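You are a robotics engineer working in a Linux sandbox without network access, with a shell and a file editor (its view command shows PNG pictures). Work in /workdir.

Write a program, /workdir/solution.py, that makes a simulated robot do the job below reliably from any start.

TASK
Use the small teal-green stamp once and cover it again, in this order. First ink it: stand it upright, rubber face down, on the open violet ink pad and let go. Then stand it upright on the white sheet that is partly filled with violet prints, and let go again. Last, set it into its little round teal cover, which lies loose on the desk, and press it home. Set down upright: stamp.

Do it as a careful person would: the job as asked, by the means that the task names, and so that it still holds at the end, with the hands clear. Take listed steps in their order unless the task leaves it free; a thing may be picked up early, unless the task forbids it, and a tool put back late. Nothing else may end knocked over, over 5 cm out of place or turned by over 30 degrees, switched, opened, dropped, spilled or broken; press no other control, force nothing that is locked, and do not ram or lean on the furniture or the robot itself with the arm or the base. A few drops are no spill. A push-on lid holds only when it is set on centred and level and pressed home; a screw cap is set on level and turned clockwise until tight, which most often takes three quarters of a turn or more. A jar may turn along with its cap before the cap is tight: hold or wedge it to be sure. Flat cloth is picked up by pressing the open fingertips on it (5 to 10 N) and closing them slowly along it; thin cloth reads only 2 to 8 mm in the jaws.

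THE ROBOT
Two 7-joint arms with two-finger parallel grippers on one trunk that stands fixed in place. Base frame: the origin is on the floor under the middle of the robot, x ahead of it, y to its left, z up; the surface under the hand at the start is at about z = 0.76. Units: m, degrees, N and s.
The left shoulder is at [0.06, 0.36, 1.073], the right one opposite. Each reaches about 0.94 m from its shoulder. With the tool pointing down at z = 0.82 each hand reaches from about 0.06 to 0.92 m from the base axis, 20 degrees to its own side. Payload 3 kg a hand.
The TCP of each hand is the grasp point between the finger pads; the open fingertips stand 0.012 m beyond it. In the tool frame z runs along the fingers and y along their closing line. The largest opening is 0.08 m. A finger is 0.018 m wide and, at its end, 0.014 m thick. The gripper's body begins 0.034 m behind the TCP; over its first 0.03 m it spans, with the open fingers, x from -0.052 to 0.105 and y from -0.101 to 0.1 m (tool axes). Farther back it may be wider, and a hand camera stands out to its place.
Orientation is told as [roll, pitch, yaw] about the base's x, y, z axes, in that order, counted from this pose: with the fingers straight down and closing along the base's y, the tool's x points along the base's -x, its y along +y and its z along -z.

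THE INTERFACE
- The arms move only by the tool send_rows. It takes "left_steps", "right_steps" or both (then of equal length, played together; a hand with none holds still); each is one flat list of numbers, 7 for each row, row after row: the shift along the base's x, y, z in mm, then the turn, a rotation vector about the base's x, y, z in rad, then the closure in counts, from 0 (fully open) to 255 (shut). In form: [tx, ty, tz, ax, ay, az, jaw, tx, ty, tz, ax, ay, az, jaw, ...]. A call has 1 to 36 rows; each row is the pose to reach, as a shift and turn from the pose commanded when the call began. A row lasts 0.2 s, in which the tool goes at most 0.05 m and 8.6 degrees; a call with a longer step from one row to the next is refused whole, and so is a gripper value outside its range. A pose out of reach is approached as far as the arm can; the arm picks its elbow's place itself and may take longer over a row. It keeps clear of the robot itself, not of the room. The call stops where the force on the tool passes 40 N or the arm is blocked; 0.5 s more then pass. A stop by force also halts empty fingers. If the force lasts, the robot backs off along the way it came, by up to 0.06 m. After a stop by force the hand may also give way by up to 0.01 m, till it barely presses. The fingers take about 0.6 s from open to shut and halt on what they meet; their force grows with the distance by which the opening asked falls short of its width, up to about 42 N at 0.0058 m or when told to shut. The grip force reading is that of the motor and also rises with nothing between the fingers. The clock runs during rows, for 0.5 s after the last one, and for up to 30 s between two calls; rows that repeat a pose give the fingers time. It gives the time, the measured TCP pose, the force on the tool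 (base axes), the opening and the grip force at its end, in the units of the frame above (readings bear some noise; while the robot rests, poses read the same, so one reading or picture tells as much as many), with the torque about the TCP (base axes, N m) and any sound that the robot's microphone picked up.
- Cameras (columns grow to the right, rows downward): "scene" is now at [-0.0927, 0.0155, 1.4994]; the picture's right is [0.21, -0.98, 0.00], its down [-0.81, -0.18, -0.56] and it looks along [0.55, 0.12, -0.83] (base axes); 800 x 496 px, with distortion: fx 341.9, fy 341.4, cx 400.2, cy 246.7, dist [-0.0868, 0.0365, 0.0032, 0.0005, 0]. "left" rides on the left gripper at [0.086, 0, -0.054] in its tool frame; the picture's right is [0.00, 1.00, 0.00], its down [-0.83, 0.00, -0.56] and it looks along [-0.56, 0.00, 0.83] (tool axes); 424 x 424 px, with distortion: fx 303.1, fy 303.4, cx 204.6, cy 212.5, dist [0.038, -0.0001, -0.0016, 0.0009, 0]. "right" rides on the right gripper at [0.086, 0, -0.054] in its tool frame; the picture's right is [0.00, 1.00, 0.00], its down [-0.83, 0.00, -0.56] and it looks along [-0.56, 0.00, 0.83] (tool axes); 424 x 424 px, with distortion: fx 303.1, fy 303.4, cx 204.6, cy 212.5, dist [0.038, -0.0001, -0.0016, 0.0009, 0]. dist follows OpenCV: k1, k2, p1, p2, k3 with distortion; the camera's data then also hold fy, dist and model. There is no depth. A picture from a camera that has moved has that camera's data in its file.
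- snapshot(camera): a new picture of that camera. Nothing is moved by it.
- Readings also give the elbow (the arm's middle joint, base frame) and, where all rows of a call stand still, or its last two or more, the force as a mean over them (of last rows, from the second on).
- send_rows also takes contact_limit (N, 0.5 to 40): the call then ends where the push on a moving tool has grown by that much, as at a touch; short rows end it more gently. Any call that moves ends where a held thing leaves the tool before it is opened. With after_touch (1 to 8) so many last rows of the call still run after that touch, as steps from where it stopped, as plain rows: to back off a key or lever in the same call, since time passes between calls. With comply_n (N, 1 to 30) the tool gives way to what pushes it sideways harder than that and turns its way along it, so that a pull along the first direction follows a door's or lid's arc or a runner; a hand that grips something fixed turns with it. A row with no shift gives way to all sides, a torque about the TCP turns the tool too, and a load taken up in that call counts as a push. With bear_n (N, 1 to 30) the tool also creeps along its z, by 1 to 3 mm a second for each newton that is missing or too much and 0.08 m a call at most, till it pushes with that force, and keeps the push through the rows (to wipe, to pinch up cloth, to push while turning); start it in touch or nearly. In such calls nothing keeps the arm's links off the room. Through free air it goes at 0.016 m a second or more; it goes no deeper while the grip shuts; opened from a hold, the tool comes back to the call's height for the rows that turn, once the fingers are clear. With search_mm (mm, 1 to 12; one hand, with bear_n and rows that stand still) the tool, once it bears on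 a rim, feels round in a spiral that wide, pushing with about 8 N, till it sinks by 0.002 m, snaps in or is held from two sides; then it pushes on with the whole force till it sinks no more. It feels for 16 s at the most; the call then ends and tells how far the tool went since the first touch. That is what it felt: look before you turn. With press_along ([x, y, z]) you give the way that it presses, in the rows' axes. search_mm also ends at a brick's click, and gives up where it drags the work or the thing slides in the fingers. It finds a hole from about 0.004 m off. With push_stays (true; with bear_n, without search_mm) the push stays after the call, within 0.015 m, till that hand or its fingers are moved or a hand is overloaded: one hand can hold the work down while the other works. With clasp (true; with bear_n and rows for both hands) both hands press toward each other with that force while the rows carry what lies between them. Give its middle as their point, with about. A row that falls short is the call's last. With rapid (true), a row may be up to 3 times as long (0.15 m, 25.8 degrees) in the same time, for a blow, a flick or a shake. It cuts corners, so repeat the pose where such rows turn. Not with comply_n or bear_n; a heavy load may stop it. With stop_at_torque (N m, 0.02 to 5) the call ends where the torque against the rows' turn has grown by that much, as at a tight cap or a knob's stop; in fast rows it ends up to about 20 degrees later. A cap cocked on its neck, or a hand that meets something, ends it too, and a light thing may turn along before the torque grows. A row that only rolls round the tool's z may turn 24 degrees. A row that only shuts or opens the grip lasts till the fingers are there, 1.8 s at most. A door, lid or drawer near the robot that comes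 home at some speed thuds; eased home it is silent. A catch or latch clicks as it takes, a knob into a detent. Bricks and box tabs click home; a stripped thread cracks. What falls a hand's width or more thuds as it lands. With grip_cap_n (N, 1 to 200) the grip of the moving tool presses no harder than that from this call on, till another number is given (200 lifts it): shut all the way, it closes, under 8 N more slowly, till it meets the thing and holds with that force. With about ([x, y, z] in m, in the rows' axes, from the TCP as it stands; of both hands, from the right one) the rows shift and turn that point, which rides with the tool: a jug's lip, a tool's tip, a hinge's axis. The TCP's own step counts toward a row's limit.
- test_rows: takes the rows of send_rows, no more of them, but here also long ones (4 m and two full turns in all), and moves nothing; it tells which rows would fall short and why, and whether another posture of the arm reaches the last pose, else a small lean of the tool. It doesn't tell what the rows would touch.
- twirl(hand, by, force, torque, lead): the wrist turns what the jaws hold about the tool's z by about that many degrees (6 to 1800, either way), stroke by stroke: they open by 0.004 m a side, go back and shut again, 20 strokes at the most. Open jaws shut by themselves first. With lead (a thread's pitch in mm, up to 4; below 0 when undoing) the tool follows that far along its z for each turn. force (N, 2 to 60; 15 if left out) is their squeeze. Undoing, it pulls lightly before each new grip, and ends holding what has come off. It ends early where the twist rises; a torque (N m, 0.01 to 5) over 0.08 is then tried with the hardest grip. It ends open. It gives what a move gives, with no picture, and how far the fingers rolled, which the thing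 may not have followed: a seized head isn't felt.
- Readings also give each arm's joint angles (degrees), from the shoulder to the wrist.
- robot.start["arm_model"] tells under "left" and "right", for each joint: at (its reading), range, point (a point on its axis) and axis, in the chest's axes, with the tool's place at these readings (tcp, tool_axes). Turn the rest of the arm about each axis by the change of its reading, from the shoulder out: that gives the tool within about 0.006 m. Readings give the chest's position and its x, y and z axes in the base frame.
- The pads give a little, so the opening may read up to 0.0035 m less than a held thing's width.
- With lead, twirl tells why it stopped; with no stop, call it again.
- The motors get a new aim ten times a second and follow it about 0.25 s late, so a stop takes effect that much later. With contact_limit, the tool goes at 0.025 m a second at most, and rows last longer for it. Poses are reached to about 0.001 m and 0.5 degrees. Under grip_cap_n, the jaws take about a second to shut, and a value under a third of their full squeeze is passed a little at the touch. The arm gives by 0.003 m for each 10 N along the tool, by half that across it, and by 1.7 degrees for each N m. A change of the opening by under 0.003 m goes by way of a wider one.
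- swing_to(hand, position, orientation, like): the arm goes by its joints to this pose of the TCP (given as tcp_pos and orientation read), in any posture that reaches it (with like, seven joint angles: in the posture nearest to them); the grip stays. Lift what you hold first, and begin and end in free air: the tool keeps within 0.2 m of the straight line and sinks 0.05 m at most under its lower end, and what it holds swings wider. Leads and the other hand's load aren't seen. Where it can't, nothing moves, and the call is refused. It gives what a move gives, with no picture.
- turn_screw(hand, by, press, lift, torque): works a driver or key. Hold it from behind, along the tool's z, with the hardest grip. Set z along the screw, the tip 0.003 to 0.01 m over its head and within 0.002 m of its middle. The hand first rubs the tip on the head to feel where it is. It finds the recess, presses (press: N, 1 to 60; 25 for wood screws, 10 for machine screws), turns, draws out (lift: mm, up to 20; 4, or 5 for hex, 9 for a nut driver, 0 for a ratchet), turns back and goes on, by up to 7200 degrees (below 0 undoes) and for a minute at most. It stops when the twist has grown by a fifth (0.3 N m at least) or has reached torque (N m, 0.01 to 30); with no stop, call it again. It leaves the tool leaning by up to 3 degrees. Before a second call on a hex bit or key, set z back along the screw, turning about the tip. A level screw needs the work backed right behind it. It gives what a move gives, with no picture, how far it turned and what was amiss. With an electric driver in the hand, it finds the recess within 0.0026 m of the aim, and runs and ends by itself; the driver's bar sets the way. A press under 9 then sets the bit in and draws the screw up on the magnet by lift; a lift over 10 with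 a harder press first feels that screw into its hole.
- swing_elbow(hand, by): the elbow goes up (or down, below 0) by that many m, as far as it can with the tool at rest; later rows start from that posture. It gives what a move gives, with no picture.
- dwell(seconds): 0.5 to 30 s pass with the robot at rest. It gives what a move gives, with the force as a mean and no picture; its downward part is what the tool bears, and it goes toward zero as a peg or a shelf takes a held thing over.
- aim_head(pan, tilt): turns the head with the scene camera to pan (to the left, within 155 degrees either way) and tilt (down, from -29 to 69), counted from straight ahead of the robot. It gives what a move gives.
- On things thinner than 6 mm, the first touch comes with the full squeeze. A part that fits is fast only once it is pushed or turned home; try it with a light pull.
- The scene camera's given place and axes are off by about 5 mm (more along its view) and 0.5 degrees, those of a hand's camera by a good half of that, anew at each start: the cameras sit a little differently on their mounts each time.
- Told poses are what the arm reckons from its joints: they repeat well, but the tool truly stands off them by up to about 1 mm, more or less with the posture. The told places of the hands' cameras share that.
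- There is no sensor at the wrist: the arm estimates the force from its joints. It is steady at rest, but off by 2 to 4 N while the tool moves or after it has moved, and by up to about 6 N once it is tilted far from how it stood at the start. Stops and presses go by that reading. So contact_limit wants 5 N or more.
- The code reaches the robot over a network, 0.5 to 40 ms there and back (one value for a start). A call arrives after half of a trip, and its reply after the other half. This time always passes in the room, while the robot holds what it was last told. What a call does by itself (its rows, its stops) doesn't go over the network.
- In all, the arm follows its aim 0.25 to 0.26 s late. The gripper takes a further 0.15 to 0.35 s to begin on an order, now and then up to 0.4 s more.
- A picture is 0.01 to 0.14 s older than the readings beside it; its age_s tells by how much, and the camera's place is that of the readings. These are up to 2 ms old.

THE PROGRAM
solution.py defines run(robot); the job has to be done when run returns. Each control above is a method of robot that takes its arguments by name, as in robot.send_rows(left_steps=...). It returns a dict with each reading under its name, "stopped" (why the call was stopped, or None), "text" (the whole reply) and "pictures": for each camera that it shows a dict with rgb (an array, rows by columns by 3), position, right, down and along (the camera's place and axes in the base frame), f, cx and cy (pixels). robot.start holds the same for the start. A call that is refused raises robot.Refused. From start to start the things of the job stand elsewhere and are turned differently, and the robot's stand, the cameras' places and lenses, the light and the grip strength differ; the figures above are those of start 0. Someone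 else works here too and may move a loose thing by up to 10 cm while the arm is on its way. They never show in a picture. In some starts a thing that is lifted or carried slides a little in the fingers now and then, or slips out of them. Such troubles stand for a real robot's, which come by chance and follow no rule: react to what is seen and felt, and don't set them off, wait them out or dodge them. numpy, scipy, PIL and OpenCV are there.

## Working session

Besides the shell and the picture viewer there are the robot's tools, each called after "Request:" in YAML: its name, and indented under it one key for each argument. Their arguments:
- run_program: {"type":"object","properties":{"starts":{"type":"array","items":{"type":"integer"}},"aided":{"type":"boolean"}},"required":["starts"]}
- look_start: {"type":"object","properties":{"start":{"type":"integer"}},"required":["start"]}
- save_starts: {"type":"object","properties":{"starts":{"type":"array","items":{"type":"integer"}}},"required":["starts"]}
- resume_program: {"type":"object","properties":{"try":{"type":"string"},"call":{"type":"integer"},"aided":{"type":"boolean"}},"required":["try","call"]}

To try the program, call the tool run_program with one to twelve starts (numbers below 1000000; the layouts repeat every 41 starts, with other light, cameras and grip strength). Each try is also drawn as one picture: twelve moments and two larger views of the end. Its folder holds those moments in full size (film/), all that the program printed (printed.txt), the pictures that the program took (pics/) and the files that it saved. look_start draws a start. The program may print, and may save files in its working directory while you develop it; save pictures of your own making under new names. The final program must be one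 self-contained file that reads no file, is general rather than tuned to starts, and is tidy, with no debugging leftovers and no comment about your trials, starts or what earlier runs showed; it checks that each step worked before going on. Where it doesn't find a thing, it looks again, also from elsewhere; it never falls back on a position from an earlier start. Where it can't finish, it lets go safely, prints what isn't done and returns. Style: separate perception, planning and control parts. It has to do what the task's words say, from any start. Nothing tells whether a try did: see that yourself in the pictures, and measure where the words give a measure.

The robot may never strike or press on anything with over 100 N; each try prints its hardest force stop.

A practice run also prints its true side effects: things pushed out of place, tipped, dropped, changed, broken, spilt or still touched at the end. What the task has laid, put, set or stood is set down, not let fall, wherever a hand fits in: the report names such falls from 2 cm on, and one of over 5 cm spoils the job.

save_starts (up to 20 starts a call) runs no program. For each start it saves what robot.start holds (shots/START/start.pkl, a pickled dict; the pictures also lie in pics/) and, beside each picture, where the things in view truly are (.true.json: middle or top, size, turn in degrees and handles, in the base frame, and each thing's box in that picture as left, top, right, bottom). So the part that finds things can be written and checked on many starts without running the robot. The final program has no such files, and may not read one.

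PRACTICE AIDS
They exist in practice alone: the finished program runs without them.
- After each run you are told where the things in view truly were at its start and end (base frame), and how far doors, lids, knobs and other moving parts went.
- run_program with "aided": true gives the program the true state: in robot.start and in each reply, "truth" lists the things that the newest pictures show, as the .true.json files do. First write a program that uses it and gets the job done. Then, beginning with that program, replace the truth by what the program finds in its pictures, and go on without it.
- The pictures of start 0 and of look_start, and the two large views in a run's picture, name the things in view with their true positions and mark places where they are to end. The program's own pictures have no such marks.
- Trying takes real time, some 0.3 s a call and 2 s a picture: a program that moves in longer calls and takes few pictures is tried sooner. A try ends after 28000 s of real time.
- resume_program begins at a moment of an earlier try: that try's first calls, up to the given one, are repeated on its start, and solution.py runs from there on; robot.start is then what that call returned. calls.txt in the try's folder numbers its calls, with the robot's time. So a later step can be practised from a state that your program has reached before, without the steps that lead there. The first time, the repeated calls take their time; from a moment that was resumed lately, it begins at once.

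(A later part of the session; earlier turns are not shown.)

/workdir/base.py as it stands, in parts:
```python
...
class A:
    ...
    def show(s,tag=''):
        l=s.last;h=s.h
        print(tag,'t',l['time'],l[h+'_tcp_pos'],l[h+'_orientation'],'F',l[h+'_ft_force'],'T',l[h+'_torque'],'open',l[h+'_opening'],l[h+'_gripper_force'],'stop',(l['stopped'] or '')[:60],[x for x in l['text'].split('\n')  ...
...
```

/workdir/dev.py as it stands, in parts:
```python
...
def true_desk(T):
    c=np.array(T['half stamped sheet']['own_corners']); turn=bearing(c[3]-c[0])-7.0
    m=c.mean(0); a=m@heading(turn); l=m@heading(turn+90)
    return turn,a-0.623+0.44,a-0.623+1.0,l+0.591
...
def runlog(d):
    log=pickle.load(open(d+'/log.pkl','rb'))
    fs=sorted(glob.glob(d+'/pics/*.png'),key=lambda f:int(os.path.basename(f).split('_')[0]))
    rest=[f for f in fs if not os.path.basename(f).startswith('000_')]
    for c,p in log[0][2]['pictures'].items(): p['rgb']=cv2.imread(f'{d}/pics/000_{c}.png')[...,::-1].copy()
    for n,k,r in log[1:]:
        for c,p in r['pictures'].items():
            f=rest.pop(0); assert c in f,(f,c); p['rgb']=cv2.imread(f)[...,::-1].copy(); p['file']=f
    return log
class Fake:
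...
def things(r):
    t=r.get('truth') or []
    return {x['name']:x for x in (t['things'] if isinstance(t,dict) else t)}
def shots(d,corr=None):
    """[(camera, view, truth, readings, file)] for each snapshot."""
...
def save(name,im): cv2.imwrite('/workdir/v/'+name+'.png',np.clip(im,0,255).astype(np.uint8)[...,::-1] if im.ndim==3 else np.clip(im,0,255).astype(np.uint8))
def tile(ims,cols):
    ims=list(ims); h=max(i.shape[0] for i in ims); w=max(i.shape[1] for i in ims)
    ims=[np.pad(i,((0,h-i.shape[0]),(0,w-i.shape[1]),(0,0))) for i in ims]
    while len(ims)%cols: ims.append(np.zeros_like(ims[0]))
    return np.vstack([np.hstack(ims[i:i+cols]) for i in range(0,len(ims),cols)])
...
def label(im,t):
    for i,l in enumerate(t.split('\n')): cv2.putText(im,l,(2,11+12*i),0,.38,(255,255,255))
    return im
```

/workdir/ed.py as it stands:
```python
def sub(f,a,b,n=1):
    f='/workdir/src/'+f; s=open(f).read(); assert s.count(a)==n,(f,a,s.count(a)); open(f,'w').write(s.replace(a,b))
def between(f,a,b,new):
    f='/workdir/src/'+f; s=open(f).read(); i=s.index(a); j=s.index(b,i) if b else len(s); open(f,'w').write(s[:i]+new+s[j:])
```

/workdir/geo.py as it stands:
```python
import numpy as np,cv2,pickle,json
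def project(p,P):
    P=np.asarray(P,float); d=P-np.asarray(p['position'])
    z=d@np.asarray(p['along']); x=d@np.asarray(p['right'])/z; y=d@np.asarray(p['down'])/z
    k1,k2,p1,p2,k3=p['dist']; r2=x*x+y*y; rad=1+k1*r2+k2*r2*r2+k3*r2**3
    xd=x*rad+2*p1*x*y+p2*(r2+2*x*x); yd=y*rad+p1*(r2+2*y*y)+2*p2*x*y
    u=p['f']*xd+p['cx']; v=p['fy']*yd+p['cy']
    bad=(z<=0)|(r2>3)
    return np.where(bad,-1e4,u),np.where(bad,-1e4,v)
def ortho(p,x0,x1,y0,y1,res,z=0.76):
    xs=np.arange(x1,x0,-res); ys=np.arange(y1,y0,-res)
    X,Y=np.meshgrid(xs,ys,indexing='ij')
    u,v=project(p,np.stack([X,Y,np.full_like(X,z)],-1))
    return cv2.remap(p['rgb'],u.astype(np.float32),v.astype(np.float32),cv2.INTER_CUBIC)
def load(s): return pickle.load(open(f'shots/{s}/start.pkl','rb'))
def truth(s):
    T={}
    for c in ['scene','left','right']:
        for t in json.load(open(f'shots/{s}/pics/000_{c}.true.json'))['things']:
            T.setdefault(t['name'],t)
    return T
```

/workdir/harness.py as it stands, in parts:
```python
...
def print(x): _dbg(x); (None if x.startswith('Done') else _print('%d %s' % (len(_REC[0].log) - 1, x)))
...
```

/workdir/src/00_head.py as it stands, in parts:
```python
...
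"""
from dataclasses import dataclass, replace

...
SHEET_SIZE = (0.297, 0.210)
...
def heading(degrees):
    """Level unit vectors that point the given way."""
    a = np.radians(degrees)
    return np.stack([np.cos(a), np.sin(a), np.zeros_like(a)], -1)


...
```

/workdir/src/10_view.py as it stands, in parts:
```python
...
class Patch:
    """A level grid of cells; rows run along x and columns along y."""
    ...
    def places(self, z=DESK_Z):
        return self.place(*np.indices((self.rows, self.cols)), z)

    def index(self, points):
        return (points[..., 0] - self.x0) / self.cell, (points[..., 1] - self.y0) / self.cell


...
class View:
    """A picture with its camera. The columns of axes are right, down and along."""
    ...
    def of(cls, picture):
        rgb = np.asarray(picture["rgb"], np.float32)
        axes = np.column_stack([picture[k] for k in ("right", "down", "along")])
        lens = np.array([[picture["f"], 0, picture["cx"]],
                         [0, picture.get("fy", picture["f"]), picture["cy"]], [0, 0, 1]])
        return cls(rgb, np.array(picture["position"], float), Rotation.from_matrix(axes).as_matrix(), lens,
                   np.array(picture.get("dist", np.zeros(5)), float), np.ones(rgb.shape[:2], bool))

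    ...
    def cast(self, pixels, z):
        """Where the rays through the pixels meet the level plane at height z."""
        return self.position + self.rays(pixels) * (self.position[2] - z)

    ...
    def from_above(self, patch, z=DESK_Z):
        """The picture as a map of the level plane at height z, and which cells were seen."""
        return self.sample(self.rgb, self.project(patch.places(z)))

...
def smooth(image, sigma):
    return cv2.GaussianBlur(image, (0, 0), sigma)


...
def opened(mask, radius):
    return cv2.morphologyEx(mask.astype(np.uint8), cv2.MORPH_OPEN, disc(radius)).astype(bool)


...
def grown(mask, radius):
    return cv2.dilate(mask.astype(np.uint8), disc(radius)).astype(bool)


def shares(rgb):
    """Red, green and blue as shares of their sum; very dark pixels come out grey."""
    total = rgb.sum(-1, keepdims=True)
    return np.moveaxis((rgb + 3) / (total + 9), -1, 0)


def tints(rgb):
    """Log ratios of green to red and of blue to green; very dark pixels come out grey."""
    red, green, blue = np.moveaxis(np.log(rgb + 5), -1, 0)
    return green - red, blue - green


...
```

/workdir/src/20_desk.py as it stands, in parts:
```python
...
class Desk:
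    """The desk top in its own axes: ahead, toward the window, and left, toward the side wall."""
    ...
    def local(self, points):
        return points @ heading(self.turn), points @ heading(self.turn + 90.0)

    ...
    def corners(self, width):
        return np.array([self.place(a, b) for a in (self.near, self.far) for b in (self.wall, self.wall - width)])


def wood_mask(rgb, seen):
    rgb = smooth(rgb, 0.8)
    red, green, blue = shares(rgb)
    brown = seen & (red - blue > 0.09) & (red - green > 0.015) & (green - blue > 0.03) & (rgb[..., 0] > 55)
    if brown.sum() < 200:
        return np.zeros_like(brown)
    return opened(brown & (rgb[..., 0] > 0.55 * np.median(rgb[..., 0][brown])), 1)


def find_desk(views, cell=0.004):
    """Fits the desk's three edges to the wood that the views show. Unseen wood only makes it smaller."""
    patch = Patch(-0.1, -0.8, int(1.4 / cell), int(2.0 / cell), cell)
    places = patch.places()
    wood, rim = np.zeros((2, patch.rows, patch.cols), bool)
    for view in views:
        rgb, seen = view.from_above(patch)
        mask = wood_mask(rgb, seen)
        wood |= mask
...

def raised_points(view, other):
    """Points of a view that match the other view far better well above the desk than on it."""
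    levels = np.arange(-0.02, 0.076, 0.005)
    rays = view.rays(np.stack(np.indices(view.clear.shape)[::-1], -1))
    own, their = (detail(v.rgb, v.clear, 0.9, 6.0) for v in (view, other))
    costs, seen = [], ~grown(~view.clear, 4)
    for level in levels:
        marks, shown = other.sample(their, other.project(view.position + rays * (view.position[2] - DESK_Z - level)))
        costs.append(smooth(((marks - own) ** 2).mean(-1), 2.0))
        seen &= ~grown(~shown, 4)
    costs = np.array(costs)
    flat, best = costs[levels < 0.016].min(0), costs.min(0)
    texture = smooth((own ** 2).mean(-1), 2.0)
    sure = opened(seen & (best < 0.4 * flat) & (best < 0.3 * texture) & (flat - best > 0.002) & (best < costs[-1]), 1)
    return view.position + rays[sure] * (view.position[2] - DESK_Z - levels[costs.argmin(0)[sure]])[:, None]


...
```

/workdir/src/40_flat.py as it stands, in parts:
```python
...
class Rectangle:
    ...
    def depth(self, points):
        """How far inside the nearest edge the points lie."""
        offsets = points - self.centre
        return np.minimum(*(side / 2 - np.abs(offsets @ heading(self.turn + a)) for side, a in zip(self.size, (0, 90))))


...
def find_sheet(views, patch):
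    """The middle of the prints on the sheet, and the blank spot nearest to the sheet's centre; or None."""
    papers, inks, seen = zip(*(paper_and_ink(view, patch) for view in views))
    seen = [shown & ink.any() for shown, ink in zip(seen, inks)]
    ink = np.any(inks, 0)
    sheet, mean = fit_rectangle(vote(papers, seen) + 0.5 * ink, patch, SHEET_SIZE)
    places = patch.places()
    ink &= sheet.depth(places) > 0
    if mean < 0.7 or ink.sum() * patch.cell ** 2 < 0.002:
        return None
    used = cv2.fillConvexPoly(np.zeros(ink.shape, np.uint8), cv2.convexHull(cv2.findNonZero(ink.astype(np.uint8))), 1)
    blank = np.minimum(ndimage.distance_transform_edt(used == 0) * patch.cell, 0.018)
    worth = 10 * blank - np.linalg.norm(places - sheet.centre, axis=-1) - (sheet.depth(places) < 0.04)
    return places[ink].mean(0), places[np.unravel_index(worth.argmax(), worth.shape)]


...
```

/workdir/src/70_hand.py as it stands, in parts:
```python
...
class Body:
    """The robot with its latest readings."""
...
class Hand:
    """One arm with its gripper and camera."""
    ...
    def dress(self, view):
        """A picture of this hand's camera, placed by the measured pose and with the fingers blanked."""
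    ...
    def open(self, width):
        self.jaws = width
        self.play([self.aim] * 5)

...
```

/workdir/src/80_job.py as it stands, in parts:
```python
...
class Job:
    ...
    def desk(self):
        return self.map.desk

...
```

View /workdir/v/d207.png

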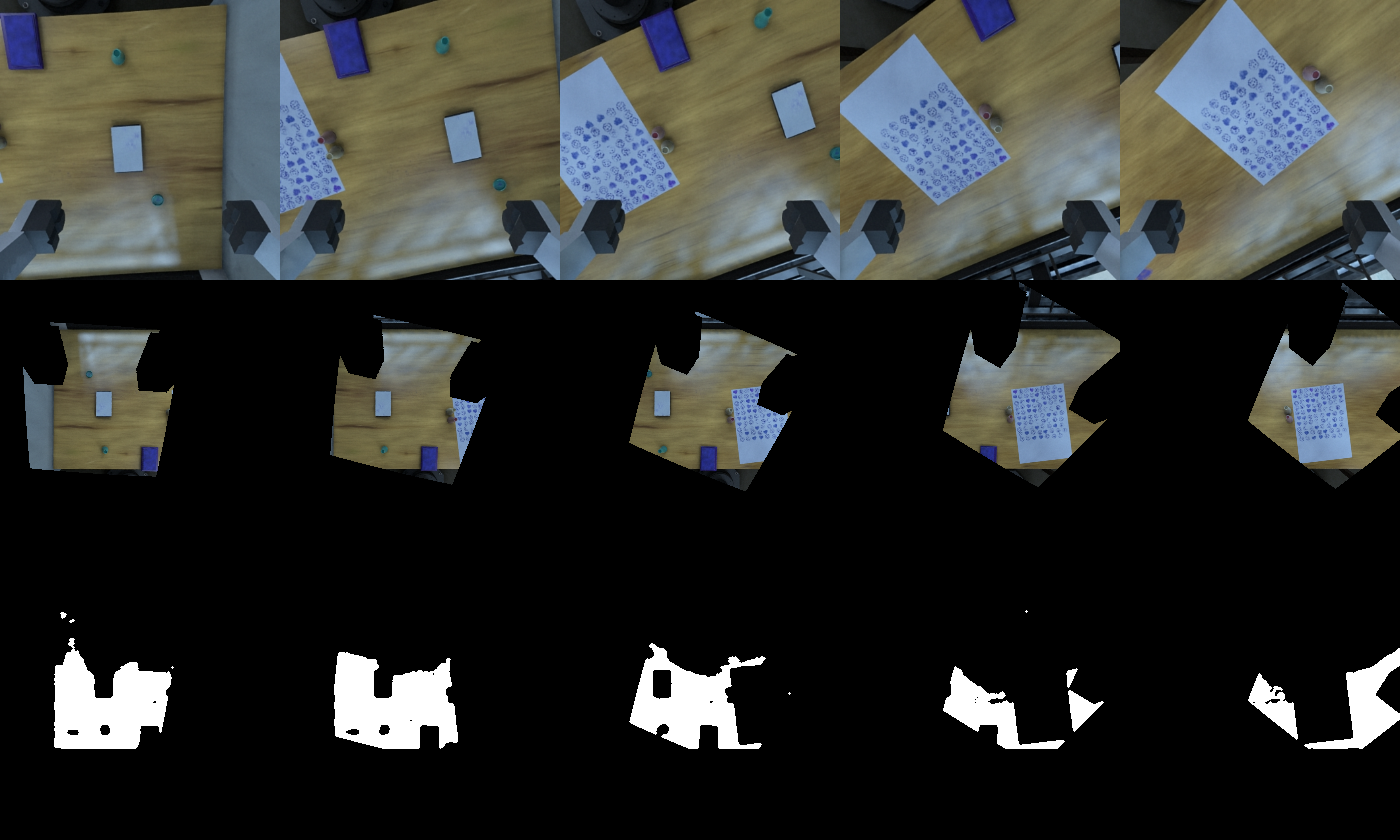

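```bash
cd /workdir && cat > mk5.py <<'E'
from dev import *
import sys
out={}
for d in sorted(glob.glob('runs/*/log.pkl')):
    d=os.path.dirname(d); n=int(d[5:8]); s=int(d.split('start')[1].split('_')[0]) if 'start' in d else None
    if n<14: continue
    try:
        log=pickle.load(open(d+'/log.pkl','rb'))
        if log[0][2].get('time',0)>1: continue
        log=runlog(d); T={}
        for x in log[:22]: T.update({k:v for k,v in things(x[2]).items() if k not in T})
        body=Body(Fake(log[0][2])); H={n:Hand(body,n) for n in ('left','right')}
        P=log[0][2]['pictures']
        first=[View.of(P['scene'])]+[h.dress(View.of(P[h.name])) for h in H.values()]
        S=shots(d)[:5]
        u8=lambda v:replace(v,rgb=v.rgb.astype(np.uint8)).__dict__
        out[s]=dict(dir=d,first=[u8(v) for v in first],survey=[u8(x[1]) for x in S],true=true_desk(T),T=T)
    except Exception as e: print(d,repr(e)[:80])
print(len(out),sorted(out)); pickle.dump(out,open('surveys.pkl','wb'))
E
python3 mk5.py; cat > t59.py <<'E'
from dev import *
D=pickle.load(open('surveys.pkl','rb'))
def V(d): return View(**{**d,'rgb':d['rgb'].astype(np.float32)})
def err(desk,true,T):
    if desk is None: return np.full(4,np.nan)
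    m=np.array(T['half stamped sheet']['centre']); a,l=desk.local(m); ta,tl=m@heading(true[0]),m@heading(true[0]+90)
    return np.array([desk.turn-true[0],1000*(desk.near-a-true[1]+ta),1000*(desk.far-a-true[2]+ta),1000*(desk.wall-l-true[3]+tl)])
if __name__=='__main__':
    R=[]
    for s,d in sorted(D.items()):
        e=[err(find_desk([V(v) for v in d[k]]),d['true'],d['T']) for k in ('first','survey')]
        R.append([s,*e[0],*e[1]])
    R=np.array(R); np.set_printoptions(precision=0,suppress=True,linewidth=200)
    print('pct',np.nanpercentile(R[:,1:],[0,5,25,50,75,95,100],axis=0),sep='\n')
    med=np.nanmedian(R,0)
    print(R[(np.abs(R[:,5:]-med[5:])>[2,15,25,15]).any(1)|np.isnan(R).any(1)])
E
python3 t59.py
```

```text
runs/042_start131 TypeError("'NoneType' object is not subscriptable")
133 [0, 1, 2, 3, 4, 5, 6, 7, 8, 9, 10, 11, 12, 13, 14, 15, 16, 17, 18, 19, 20, 21, 22, 23, 24, 25, 26, 27, 28, 29, 30, 31, 32, 33, 34, 35, 36, 37, 38, 39, 40, 41, 42, 43, 44, 45, 46, 47, 48, 49, 50, 51, 52, 53, 54, 55, 56, 57, 58, 59, 60, 61, 62, 63, 64, 65, 66, 67, 68, 69, 70, 71, 72, 73, 74, 75, 76, 77, 78, 79, 80, 81, 82, 83, 84, 85, 86, 87, 88, 89, 90, 91, 92, 93, 107, 111, 112, 113, 114, 115, 116, 117, 118, 119, 120, 121, 122, 123, 124, 125, 126, 127, 128, 129, 130, 131, 132, 133, 134, 135, 136, 137, 138, 139, 140, 141, 142, 143, 144, 145, 146, 147, 207]
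pct
[[  -1.  -17.  -26.   -9.   -1.   -3. -169.  -10.]
 [  -0.   -5.  -10.   -7.   -0.    0.  -22.   -9.]
 [  -0.   -1.   -5.   -3.    0.    3.  -11.   -6.]
 [   0.    3.   -1.   -0.    0.    7.   -7.   -4.]
 [   0.    5.    5.    3.    0.   11.   -3.   -2.]
 [   1.   15.   16.   12.    1.   22.    6.    2.]
 [   3.   38.   30.   20.    8.   59.   64.   13.]]
[[  11.    0.   -7.   -7.    0.    4.   37.   -2.    1.]
 [  22.    1.   12.   -8.   -5.    8.   56.  -51.    2.]
 [  44.    0.    1.    7.   -3.    7.   47.   59.   13.]
 [  45.    0.    3.  -13.    2.    7.   50.  -37.    2.]
 [  60.    2.   38.   26.   16.    0.   35.    1.   -3.]
 [  63.    1.    8.   -4.   -8.    0.   11. -169.   -6.]
 [  70.   -1.  -17.   -9.   -5.    1.    9. -166.   -5.]
 [  83.    1.   -3.  -26.   -3.    0.    1. -135.   -4.]
 [  85.   -0.    5.   -5.    0.    8.   59.   64.   12.]
 [ 134.   -0.   19.   -3.    1.    1.   26.   -0.    1.]
 [ 207.    0.   -9.   -5.    0.    0.    3. -149.    0.]][ WARN:0@117.008] global loadsave.cpp:275 findDecoder imread_('runs/042_start131/pics/000_scene.png'): can't open/read file: check file path/integrity
```

```bash
cd /workdir && cat > t60.py <<'E'
from t59 import *
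import sys
patch=Patch(0.0,-0.5,330,380,0.004)
rows=[]
for s in map(int,sys.argv[1:]):
    d=D[s]; ims=[]
    for k in ('first','survey'):
        vs=[V(v) for v in d[k]]
        maps,seen=zip(*(v.from_above(patch) for v in vs))
        if k=='first': mean=maps[0]*seen[0][...,None]
        else: mean=np.sum([m*s_[...,None] for m,s_ in zip(maps,seen)],0)/np.maximum(np.sum(seen,0),1)[...,None]
        wood=np.any([wood_mask(m,s_) for m,s_ in zip(maps,seen)],0)
        desk=find_desk(vs); im=np.dstack([wood*200.]*3)
        for dk,col in ((desk,(255,0,0)),(Desk(*d['true']),(0,255,0))):
            c=np.array(patch.index(dk.corners(1.0)[[1,0,2,3]])).T[:,::-1]
            cv2.polylines(im,[np.round(c).astype(np.int32)],False,col,1)
        ims+=[mean[::-1,::-1],im[::-1,::-1]]
    rows+=ims
save('desks',tile(rows,4))
E
python3 t60.py 22 44 63 83
```

```text
(no output)
```

View /workdir/v/desks.png

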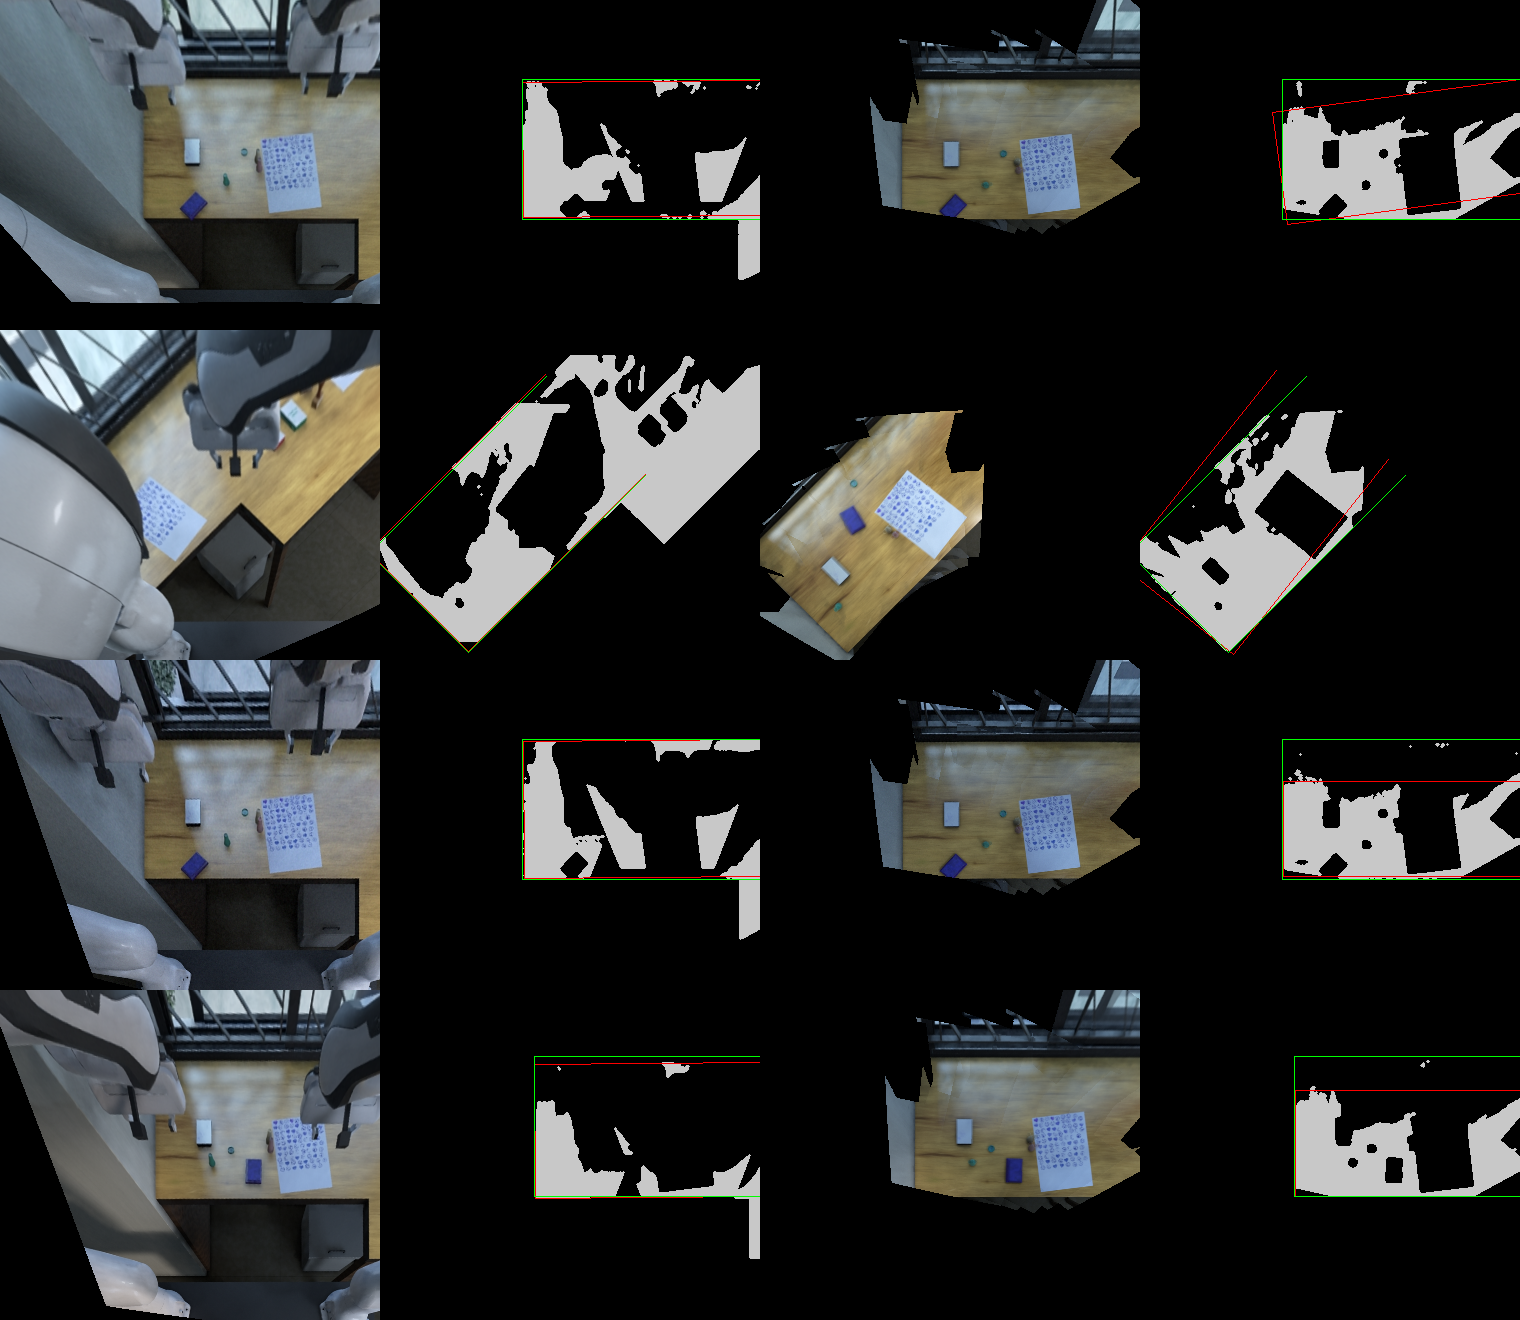

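```bash
cd /workdir && cat > t61.py <<'E'
from t59 import *
patch=Patch(-0.1,-0.8,350,500,0.004); pl=patch.places()
R={}
for s,d in sorted(D.items()):
    dk=Desk(*d['true']); a,l=dk.local(pl); a=a-dk.near; l=dk.wall-l
    m=np.array(d['T']['half stamped sheet']['centre']); sh=Rectangle(m,dk.turn+7,SHEET_SIZE).depth(pl)
    Z={'wood':(a>0.01)&(a<0.25)&(l>0.02)&(l<0.9)&(sh<-0.02),'glare':(a>0.42)&(a<0.54)&(l>0.15)&(l<0.8),'sill':(a>0.572)&(a<0.59)&(l>0.15)&(l<0.8),
       'wall':(l<-0.015)&(l>-0.06)&(a>0.02)&(a<0.5),'floor':(a<-0.015)&(a>-0.06)&(l>0.05)&(l<0.7),'paper':(sh>0.01)&(a<0.11)}
    for nm,vs in (('scene',d['first'][:1]),('survey',d['survey'])):
        maps,seen=zip(*(V(v).from_above(patch) for v in vs))
        for z,mk in Z.items():
            px=np.vstack([m_[s_&mk] for m_,s_ in zip(maps,seen)])
            if len(px)>30:
                c=np.median(px,0); L=np.log(c+5); R.setdefault((nm,z),[]).append([L[0]-L[2],L[1]-L[0],c[0],c[1],c[2]])
np.set_printoptions(precision=2)
for k,v in R.items():
    print(k,len(v)); print(np.percentile(v,[0,5,50,95,100],axis=0).T)
E
python3 t61.py
```

```text
('scene', 'wood') 133
[[ -0.04  -0.01   0.15   0.28   0.39]
 [ -0.14  -0.11  -0.05   0.02   0.07]
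 [100.84 119.83 139.75 168.07 198.52]
 [ 95.16 113.61 134.67 159.66 192.02]
 [ 78.76  99.46 122.32 150.76 194.62]]
('scene', 'glare') 133
[[ -0.24  -0.15   0.02   0.18   0.26]
 [ -0.1   -0.05   0.01   0.08   0.12]
 [ 71.4   88.67 135.66 171.79 194.32]
 [ 76.91  93.13 138.62 171.47 198.78]
 [ 84.07 102.84 133.15 171.19 205.32]]
('scene', 'sill') 133
[[ -0.41  -0.3   -0.07   0.24   0.48]
 [ -0.17  -0.09   0.04   0.15   0.22]
 [ 12.12  15.21  25.02  96.37 181.78]
 [ 13.03  15.65  27.26  94.72 188.5 ]
 [ 12.94  15.32  27.15  87.59 197.3 ]]
('scene', 'wall') 133
[[ -0.35  -0.25  -0.16  -0.04   0.17]
 [ -0.08   0.02   0.1    0.15   0.19]
 [ 40.34  77.5   98.01 141.45 176.69]
 [ 42.53  84.66 109.92 148.23 183.9 ]
 [ 47.85  93.4  119.43 151.76 194.44]]
('scene', 'floor') 133
[[ -0.17  -0.02   0.22   0.44   0.5 ]
 [ -0.25  -0.18  -0.08   0.02   0.08]
 [  9.63  12.42  19.71  45.36 109.28]
 [  8.01  10.15  18.29  40.18 106.47]
 [  6.07   7.41  15.98  33.13 107.41]]
('scene', 'paper') 133
[[ -0.46  -0.38  -0.29  -0.15  -0.09]
 [  0.02   0.04   0.12   0.18   0.23]
 [104.76 125.76 149.16 182.76 223.24]
 [120.17 143.29 169.49 199.68 233.31]
 [150.39 173.08 201.77 235.88 254.63]]
('survey', 'wood') 133
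[[  0.38   0.46   0.55   0.67   0.78]
 [ -0.27  -0.2   -0.14  -0.09  -0.06]
 [ 90.06 104.8  121.72 150.62 168.99]
 [ 75.62  90.72 104.74 128.49 146.28]
 [ 47.12  57.15  68.24  83.82 100.13]]
('survey', 'glare') 133
[[ -0.11  -0.     0.11   0.22   0.32]
 [ -0.12  -0.07  -0.02   0.04   0.11]
 [ 97.53 111.55 133.93 166.38 188.31]
 [ 95.36 112.74 130.73 160.96 178.  ]
 [ 87.    99.19 120.71 147.83 161.52]]
('survey', 'sill') 133
[[-0.49 -0.26 -0.09  0.15  0.35]
 [-0.19 -0.08  0.03  0.13  0.25]
 [ 9.02 14.17 20.85 35.31 48.21]
 [10.29 14.67 21.75 35.36 56.22]
 [11.55 15.11 22.57 41.04 63.48]]
('survey', 'wall') 133
[[ -0.32  -0.26  -0.19  -0.05   0.17]
 [ -0.08   0.03   0.11   0.16   0.18]
 [ 77.35  82.39 105.29 130.51 193.  ]
 [ 84.16  95.29 115.71 147.   180.48]
 [ 90.53 101.82 125.25 157.45 183.3 ]]
('survey', 'floor') 132
[[-0.1  -0.03  0.08  0.28  0.34]
 [-0.13 -0.11 -0.01  0.06  0.1 ]
 [23.   30.34 41.48 60.73 91.22]
 [21.99 30.47 41.63 58.97 79.79]
 [16.82 27.62 37.81 54.24 66.86]]
('survey', 'paper') 133
[[ -0.45  -0.4   -0.3   -0.19  -0.11]
 [  0.02   0.06   0.13   0.18   0.21]
 [ 98.79 120.52 139.28 176.86 205.47]
 [110.3  139.5  158.96 200.53 235.94]
 [134.32 165.87 190.72 230.7  254.63]]
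```

```bash
cd /workdir && rm -rf src_bak6 && cp -r src src_bak6 && cat > e6.py <<'E'
from ed import *
s=open('src/20_desk.py').read()
a=s.index('def find_desk('); b=s.index('def raised_points(')
new='''def outer_rim(wood, masks, seen):
    """The cells at which the wood is seen to end, but not those round things that lie on it."""
    ends = np.any([mask & grown(~mask, 1) & ~grown(~shown, 2) for mask, shown in zip(masks, seen)], 0)
    return ends & wood & grown(~convex(wood), 3)


def sill_distance(ahead, brightness, wood_end, step):
    """Where the dark sill begins. The window's glare can bleach the wood before it."""
    row = np.round((ahead - wood_end) / step).astype(int)
    dark = brightness < 0.5 * np.median(brightness[row < 0])
    for count in itertools.count(-5):
        if (row == count).sum() * step < 0.1 or dark[row == count].mean() > 0.5:
            return wood_end + (count - 1) * step


def find_desk(views, cell=0.004):
    """Fits the desk's three edges to the wood that the views show. Unseen wood only makes it smaller."""
    patch = Patch(-0.1, -0.8, int(1.4 / cell), int(2.0 / cell), cell)
    places = patch.places()
    maps, seen = zip(*(view.from_above(patch) for view in views))
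    masks = [wood_mask(*both) for both in zip(maps, seen)]
    labels, _ = ndimage.label(opened(np.any(masks, 0), 2))
    wood = (labels > 0) & (np.bincount(labels.ravel())[labels] * cell ** 2 > 0.003)
    if wood.sum() * cell ** 2 < 0.03:
        return None

    def straightness(turn):
        bins = np.arange(-2, 2, cell)
        counts = [ndimage.gaussian_filter1d(np.histogram(edge @ heading(turn + a), bins)[0].astype(float), 1.0)
                  for a in (0.0, 90.0)]
        return sum((c ** 2).sum() for c in counts)

    edge = places[outer_rim(wood, masks, seen)]
    turn = max(np.arange(0, 90, 0.25), key=straightness)
    turn = max(turn + np.array([-180.0, -90.0, 0.0, 90.0]), key=lambda t: np.percentile(places[wood] @ heading(t), 2))
    ahead, left = places @ heading(turn), places @ heading(turn + 90.0)

    def bound(values):
        """The highest value that a strip a few centimetres long still reaches."""
        return np.sort(values)[-min(len(values), int(0.06 / cell))]

    wall = bound(left[wood])
    near = -bound(-ahead[wood & (left > wall - 0.25)])
    strip = np.any(seen, 0) & (ahead > near) & (left > wall - 0.8) & (left < wall)
    brightness = np.max([rgb[..., 1] * shown for rgb, shown in zip(maps, seen)], 0)
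    far = sill_distance(ahead[strip], brightness[strip], bound(ahead[wood & strip]), cell)
    return Desk(float(turn), near, far, wall)


'''
open('src/20_desk.py','w').write(s[:a]+new+s[b:])
sub('00_head.py','from dataclasses','import itertools\nfrom dataclasses')
sub('10_view.py','def shares(rgb):','''def convex(mask):
    hull = cv2.convexHull(cv2.findNonZero(mask.astype(np.uint8)))
    return cv2.fillConvexPoly(np.zeros(mask.shape, np.uint8), hull, 1).astype(bool)


def shares(rgb):''')
sub('40_flat.py','''    used = cv2.fillConvexPoly(np.zeros(ink.shape, np.uint8), cv2.convexHull(cv2.findNonZero(ink.astype(np.uint8))), 1)
    blank = np.minimum(ndimage.distance_transform_edt(used == 0) * patch.cell, 0.018)''','''    blank = np.minimum(ndimage.distance_transform_edt(~convex(ink)) * patch.cell, 0.018)''')
E
python3 e6.py && time python3 t59.py
```

```text
pct
[[ -2. -25. -19. -10.  -1.  -4. -17. -10.]
 [ -1. -13. -11.  -7.  -0.  -1. -13.  -9.]
 [ -0.  -3.  -5.  -3.   0.   3.  -9.  -6.]
 [ -0.   1.   1.  -0.   0.   7.  -5.  -4.]
 [  0.   7.   8.   3.   0.  11.  -3.  -2.]
 [  1.  14.  25.  12.   1.  15.   5.   2.]
 [  2.  33. 645.  19.   1.  35.  11.   6.]]
[[ 60.   1.  33.  42.  16.   0.  35.   1.  -3.]
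 [134.  -0.  17.  28.   1.   1.  26.   4.   1.]]
real	0m43.477s
user	0m35.148s
sys	0m9.830s
```

```bash
cd /workdir && cat > e6.py <<'E'
from ed import *
sub('20_desk.py','''    brightness = np.max([rgb[..., 1] * shown for rgb, shown in zip(maps, seen)], 0)''','''    brightness = np.where(seen, np.array(maps)[..., 1], np.inf).min(0)''')
sub('20_desk.py','''    for count in itertools.count(-5):
        if (row == count).sum() * step < 0.1 or dark[row == count].mean() > 0.5:
            return wood_end + (count - 1) * step
''','''    for count in range(-5, row.max()):
        if dark[row == count].sum() > 0.3 * (row == count).sum() > 0.03 / step:
            return wood_end + (count - 0.5) * step
    return wood_end
''')
sub('00_head.py','import itertools\n','')
E
python3 e6.py && sed -i 's/    print(R\[(np.abs.*/    print(R[(np.abs(R[:,1:]-med[1:])>[2,25,25,20,2,15,25,15]).any(1)|np.isnan(R).any(1)])/' t59.py && time python3 t59.py
```

```text
pct
[[ -2. -25. -27. -10.  -1.  -4. -19. -10.]
 [ -1. -13. -23.  -7.  -0.  -1. -13.  -9.]
 [ -0.  -3. -15.  -3.   0.   3.  -7.  -6.]
 [ -0.   1. -10.  -0.   0.   7.  -5.  -4.]
 [  0.   7.  -5.   3.   0.  11.  -1.  -2.]
 [  1.  14.   2.  12.   1.  15.   6.   2.]
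 [  2.  33.   5.  19.   1.  35.   9.   6.]]
[[  8.  -2. -25. -21.  15.   0.   7.  -3.  -6.]
 [ 60.   1.  33.   4.  16.   0.  35.  -1.  -3.]
 [134.  -0.  17.  -2.   1.   1.  26.   2.   1.]]
real	0m38.935s
user	0m35.043s
sys	0m5.682s
```

```bash
cd /workdir && python3 - <<'E'
from ed import *
sub('20_desk.py','wood & (left > wall - 0.25)','wood & (left > wall - 0.6)')
E
cat > t62.py <<'E'
from t59 import *
import sys
from multiprocessing import Pool
def one(a):
    s,g=a; d=D[s]
    def W(v): v=V(v); return replace(v,rgb=np.clip(v.rgb*np.float32(g),0,255))
    e=[]
    for k in ('first','survey'):
        try: e+=list(err(find_desk([W(v) for v in d[k]]),d['true'],d['T']))
        except Exception as x: print(s,g,repr(x)); e+=[np.nan]*4
    return [s,*e]
if __name__=='__main__':
  cv2.setNumThreads(0)
  np.set_printoptions(precision=0,suppress=True,linewidth=200)
  with Pool(2) as p:
    for g in ((1,1,1),(0.95,1,1.05),(1.05,1,0.95),(0.97,1.04,0.97),(1.03,0.96,1.03),(0.8,0.8,0.8),(1.25,1.25,1.25)):
        R=np.array(p.map(one,[(s,g) for s in sorted(D)]))
        print(g); print(np.nanpercentile(R[:,1:],[0,50,100],axis=0))
        print(R[(np.abs(R[:,1:])>[3,40,40,25,2,20,25,15]).any(1)|np.isnan(R).any(1)][:8])
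E
time python3 t62.py
```

```text
(1, 1, 1)
[[  -2. -301.  -27.  -10.   -1.  -39.  -19.  -10.]
 [  -0.    1.  -10.   -0.    0.    3.   -5.   -4.]
 [   2.   26.    5.   19.    1.   10.    9.    6.]]
[[  37.    1. -301.   -7.   12.    0.  -39.   -5.  -10.]
 [ 111.    0. -131.   -5.   -6.    0.  -39.    3.   -6.]
 [ 140.    0.    9.  -10.    3.    0.  -33.  -11.   -2.]]
(0.95, 1, 1.05)
[[  -2. -320.  -35.  -66.  -18.  -19.  -93.  -22.]
 [  -0.    1.   -9.   -2.    0.    3.   -5.   -6.]
 [  30.   21.   72.   18.    4.   20.    9.    3.]]
[[   8.   30. -320.   26.  -66.   -1.    3.   -5.   -8.]
 [  22.   30. -320.   72.  -60.    0.    3.   -3.  -10.]
 [  63.    1.   11.  -10.  -14.  -18.  -19.  -93.   -1.]
 [  70.   -0.  -15.  -28.  -14.    4.   20.   -6.  -22.]
 [ 207.    1.   -1.  -13.    1.    4.    7.   -1.  -13.]]
(1.05, 1, 0.95)
[[ -27. -536. -106.   -9.   -1.  -47.  -19.  -10.]
 [   0.    1.   -9.    2.    0.    3.   -5.   -2.]
 [   2.   20.   51.  771.    1.   10.   10.   32.]]
[[   5.    0. -153.    5.   -4.    0.   -1.  -11.   -4.]
 [   7.   -1. -284.   -6.   11.    0.    0.    9.    3.]
 [  10.  -27. -536. -106.  771.    0.   -1.  -15.   32.]
 [  37.   -0. -295.   -5.   11.    0.  -39.   -5.   -6.]
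 [  45.    1.    6.   -6.    3.    0.  -21.   -7.   -2.]
 [  49.   -0. -273.   -7.   11.    0.    3.   -7.   -2.]
 [  58.    1.   -0.   51.    6.    0.    3.  -19.  -10.]
 [ 111.   -1. -135.  -13.   -1.   -0.  -47.    3.   -5.]]
(0.97, 1.04, 0.97)
[[  -2. -313.  -29.  -61.   -1.  -38.  -19.  -13.]
 [  -0.    2.   -9.   -3.    0.    3.   -5.   -6.]
 [  32.  343.  116.   19.    2.   11.    9.    4.]]
[[  22.   -1.  145.  -10.  -11.   nan   nan   nan   nan]
 [  37.   -0.  -31.   -8.    7.    0.  -35.   -5.  -10.]
 [  41.   25.  343.   42.  -61.    0.   11.    9.   -4.]
 [  63.   31.  125.   86.  -22.   nan   nan   nan   nan]
 [  68.    1.    6.  -29.  -30.   -0.    9.   -2.   -7.]
 [  70.   -0.  -13.  -27.  -14.   nan   nan   nan   nan]
 [  83.   -1.  -16.  -21.   -8.   nan   nan   nan   nan]
 [ 111.   32. -313.  116.  -18.    1.  -38.    3.   -9.]]
(1.03, 0.96, 1.03)
[[  -2. -301.  -27.   -9.   -1.  -33.  -19.  -10.]
 [   0.    1.   -9.    0.    0.    3.   -5.   -4.]
 [   2.   30.    6.   19.    1.   10.    9.    6.]]
[[   5.   -0. -118.    3.   -3.    0.   -1.  -11.   -4.]
 [  37.    1. -301.   -8.   12.    0.  -23.   -5.  -10.]
 [  45.    1.    8.   -8.    4.    0.  -21.   -7.   -2.]
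 [ 111.    0. -127.   -5.   -6.    0.   -7.    3.   -6.]
 [ 140.    0.    7.  -15.    2.    0.  -33.  -11.   -2.]]
(0.8, 0.8, 0.8)
[[  -2. -292.  -29.  -10.   -1.  -39.  -19.  -10.]
 [  -0.    1.   -9.   -0.    0.    3.   -5.   -4.]
 [   2.   20.    6.   19.    1.   11.   10.    7.]]
[[  37.    1. -292.   -9.   12.    0.  -35.   -5.  -10.]
 [ 111.    0. -131.   -5.   -6.    0.  -39.    3.   -6.]]
(1.25, 1.25, 1.25)
[[  -2. -323.  -27.  -10.   -1.  -39.  -19.  -10.]
 [  -0.    1.  -10.   -0.    0.    3.   -5.   -4.]
 [   2.   26.    6.   20.    1.   10.    9.    6.]]
[[   5.   -0. -126.    3.   -3.    0.   -1.  -11.   -4.]
 [  37.    1. -323.   -8.   12.    0.  -38.   -6.   -9.]
 [ 111.    0. -131.   -5.   -6.    0.  -39.    3.   -6.]
 [ 140.    0.    9.  -10.    3.    0.  -33.  -11.   -2.]]
real	2m32.754s
user	4m23.381s
sys	0m31.216s
```

```bash
cd /workdir && python3 - <<'E'
from ed import *
s=open('src/20_desk.py').read()
a=s.index('def wood_mask('); b=s.index('def outer_rim(')
new='''def wood_mask(rgb, seen):
    """The cells that have about the colour of the yellowest wood in view, whatever the camera's cast."""
    rgb = smooth(rgb, 0.8)
    greener, bluer = tints(rgb)
    red, warmth = rgb[..., 0], -greener - bluer
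    brown = seen & (red > 55) & (warmth > 0.15) & (greener < 0.05) & (bluer < -0.05)
    if brown.sum() < 400:
        return np.zeros_like(brown)
    brown &= red > 0.55 * np.percentile(red[brown], 75)
    return opened(brown & (warmth > np.percentile(warmth[brown], 90) - 0.4), 1)


'''
open('src/20_desk.py','w').write(s[:a]+new+s[b:])
sub('20_desk.py','wood & (left > wall - 0.6)','wood & (left > wall - 0.4)')
E
grep -n "shares(" src/*.py; sed -i 's/,(0.8,0.8,0.8),(1.25,1.25,1.25))/)/' t62.py; time python3 t62.py
```

```text
src/10_view.py:134:def shares(rgb):
(1, 1, 1)
[[  -1. -108.  -30.   -8.   -1.  -23.  -19.  -10.]
 [   0.    2.   -9.    1.    0.    5.   -5.   -4.]
 [   2.   33.    9.  481.    1.   18.    9.    7.]]
[[  10.   -1. -108.  -28.  481.    0.   -1.  -15.    0.]
 [  37.   -0.   -8.  -10.   11.    0.  -23.   -5.   -6.]]
(0.95, 1, 1.05)
[[  -2. -131.  -30.   -8.   -1.  -23.  -19.  -10.]
 [   0.    1.   -9.    0.    0.    5.   -5.   -4.]
 [   2.   33.    8.   18.    1.   18.    9.    7.]]
[[  37.    1.   -2.   -9.   11.    0.  -23.   -5.  -10.]
 [ 111.   -1. -131.  -11.   -3.    0.    2.    4.   -5.]]
(1.05, 1, 0.95)
[[  -1. -269.  -30.   -9.   -1.  -23.  -19.  -10.]
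 [  -0.    1.   -9.    1.    0.    5.   -5.   -3.]
 [   2.   32.   81.  797.    1.   18.    9.    7.]]
[[  10.   -1. -118.   81.  797.    0.   -1.  -15.    0.]
 [  37.   -0.   -9.   -7.   11.    0.  -23.   -5.   -6.]
 [  49.   -0. -269.   -7.   11.    0.    3.   -7.   -2.]]
(0.97, 1.04, 0.97)
[[  -2. -112.  -34.   -9.   -1.  -23.  -19.  -10.]
 [   0.    1.  -10.    1.    0.    5.   -5.   -4.]
 [   2.   33.    9.  480.    1.   18.    9.    7.]]
[[  10.   -1. -112.  -34.  480.    0.   -1.  -15.    0.]
 [  37.   -0.   -8.  -10.   11.    0.  -23.   -5.   -6.]]
(1.03, 0.96, 1.03)
[[ -2. -18. -30.  -8.  -1. -23. -19. -10.]
 [  0.   2.  -9.   1.   0.   5.  -5.  -4.]
 [  2.  33.   9.  18.   1.  18.   9.   7.]]
[[ 37.  -0.  -8. -10.  11.   0. -23.  -5.  -6.]]
real	1m42.364s
user	2m52.347s
sys	0m24.327s
```

```bash
cd /workdir && cat > t63.py <<'E'
from t59 import *
import sys
patch=Patch(-0.1,-0.8,350,500,0.004)
rows=[]
for s in map(int,sys.argv[1:]):
    d=D[s]; vs=[V(v) for v in d['first']]
    for v in vs:
        rgb,seen=v.from_above(patch); m=wood_mask(rgb,seen); im=rgb*seen[...,None]
        g,b=tints(smooth(rgb,.8)); w=-g-b
        if m.any(): print(s,'warmth',np.percentile(w[m],[5,50,90]),'red',np.percentile(rgb[...,0][m],[5,50,90]))
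        im[m&~(ndimage.binary_erosion(m))]=(255,0,0); rows.append(im[::-1,::-1])
save('desks',tile(rows,3))
E
python3 t63.py 10 49 111
```

```text
10 warmth [0.264 0.536 0.861] red [112.544 149.438 188.705]
10 warmth [0.556 0.839 0.901] red [113.762 171.895 191.685]
10 warmth [0.293 0.485 0.671] red [ 75.406 106.14  131.62 ]
49 warmth [0.258 0.405 0.645] red [108.784 161.281 175.273]
49 warmth [0.273 0.548 0.645] red [123.277 171.491 190.087]
49 warmth [0.183 0.471 0.543] red [104.375 134.038 147.734]
111 warmth [0.213 0.444 0.593] red [118.091 172.252 204.849]
111 warmth [0.197 0.449 0.563] red [ 95.527 142.031 167.919]
111 warmth [0.2   0.446 0.585] red [ 93.063 132.874 147.162]
```

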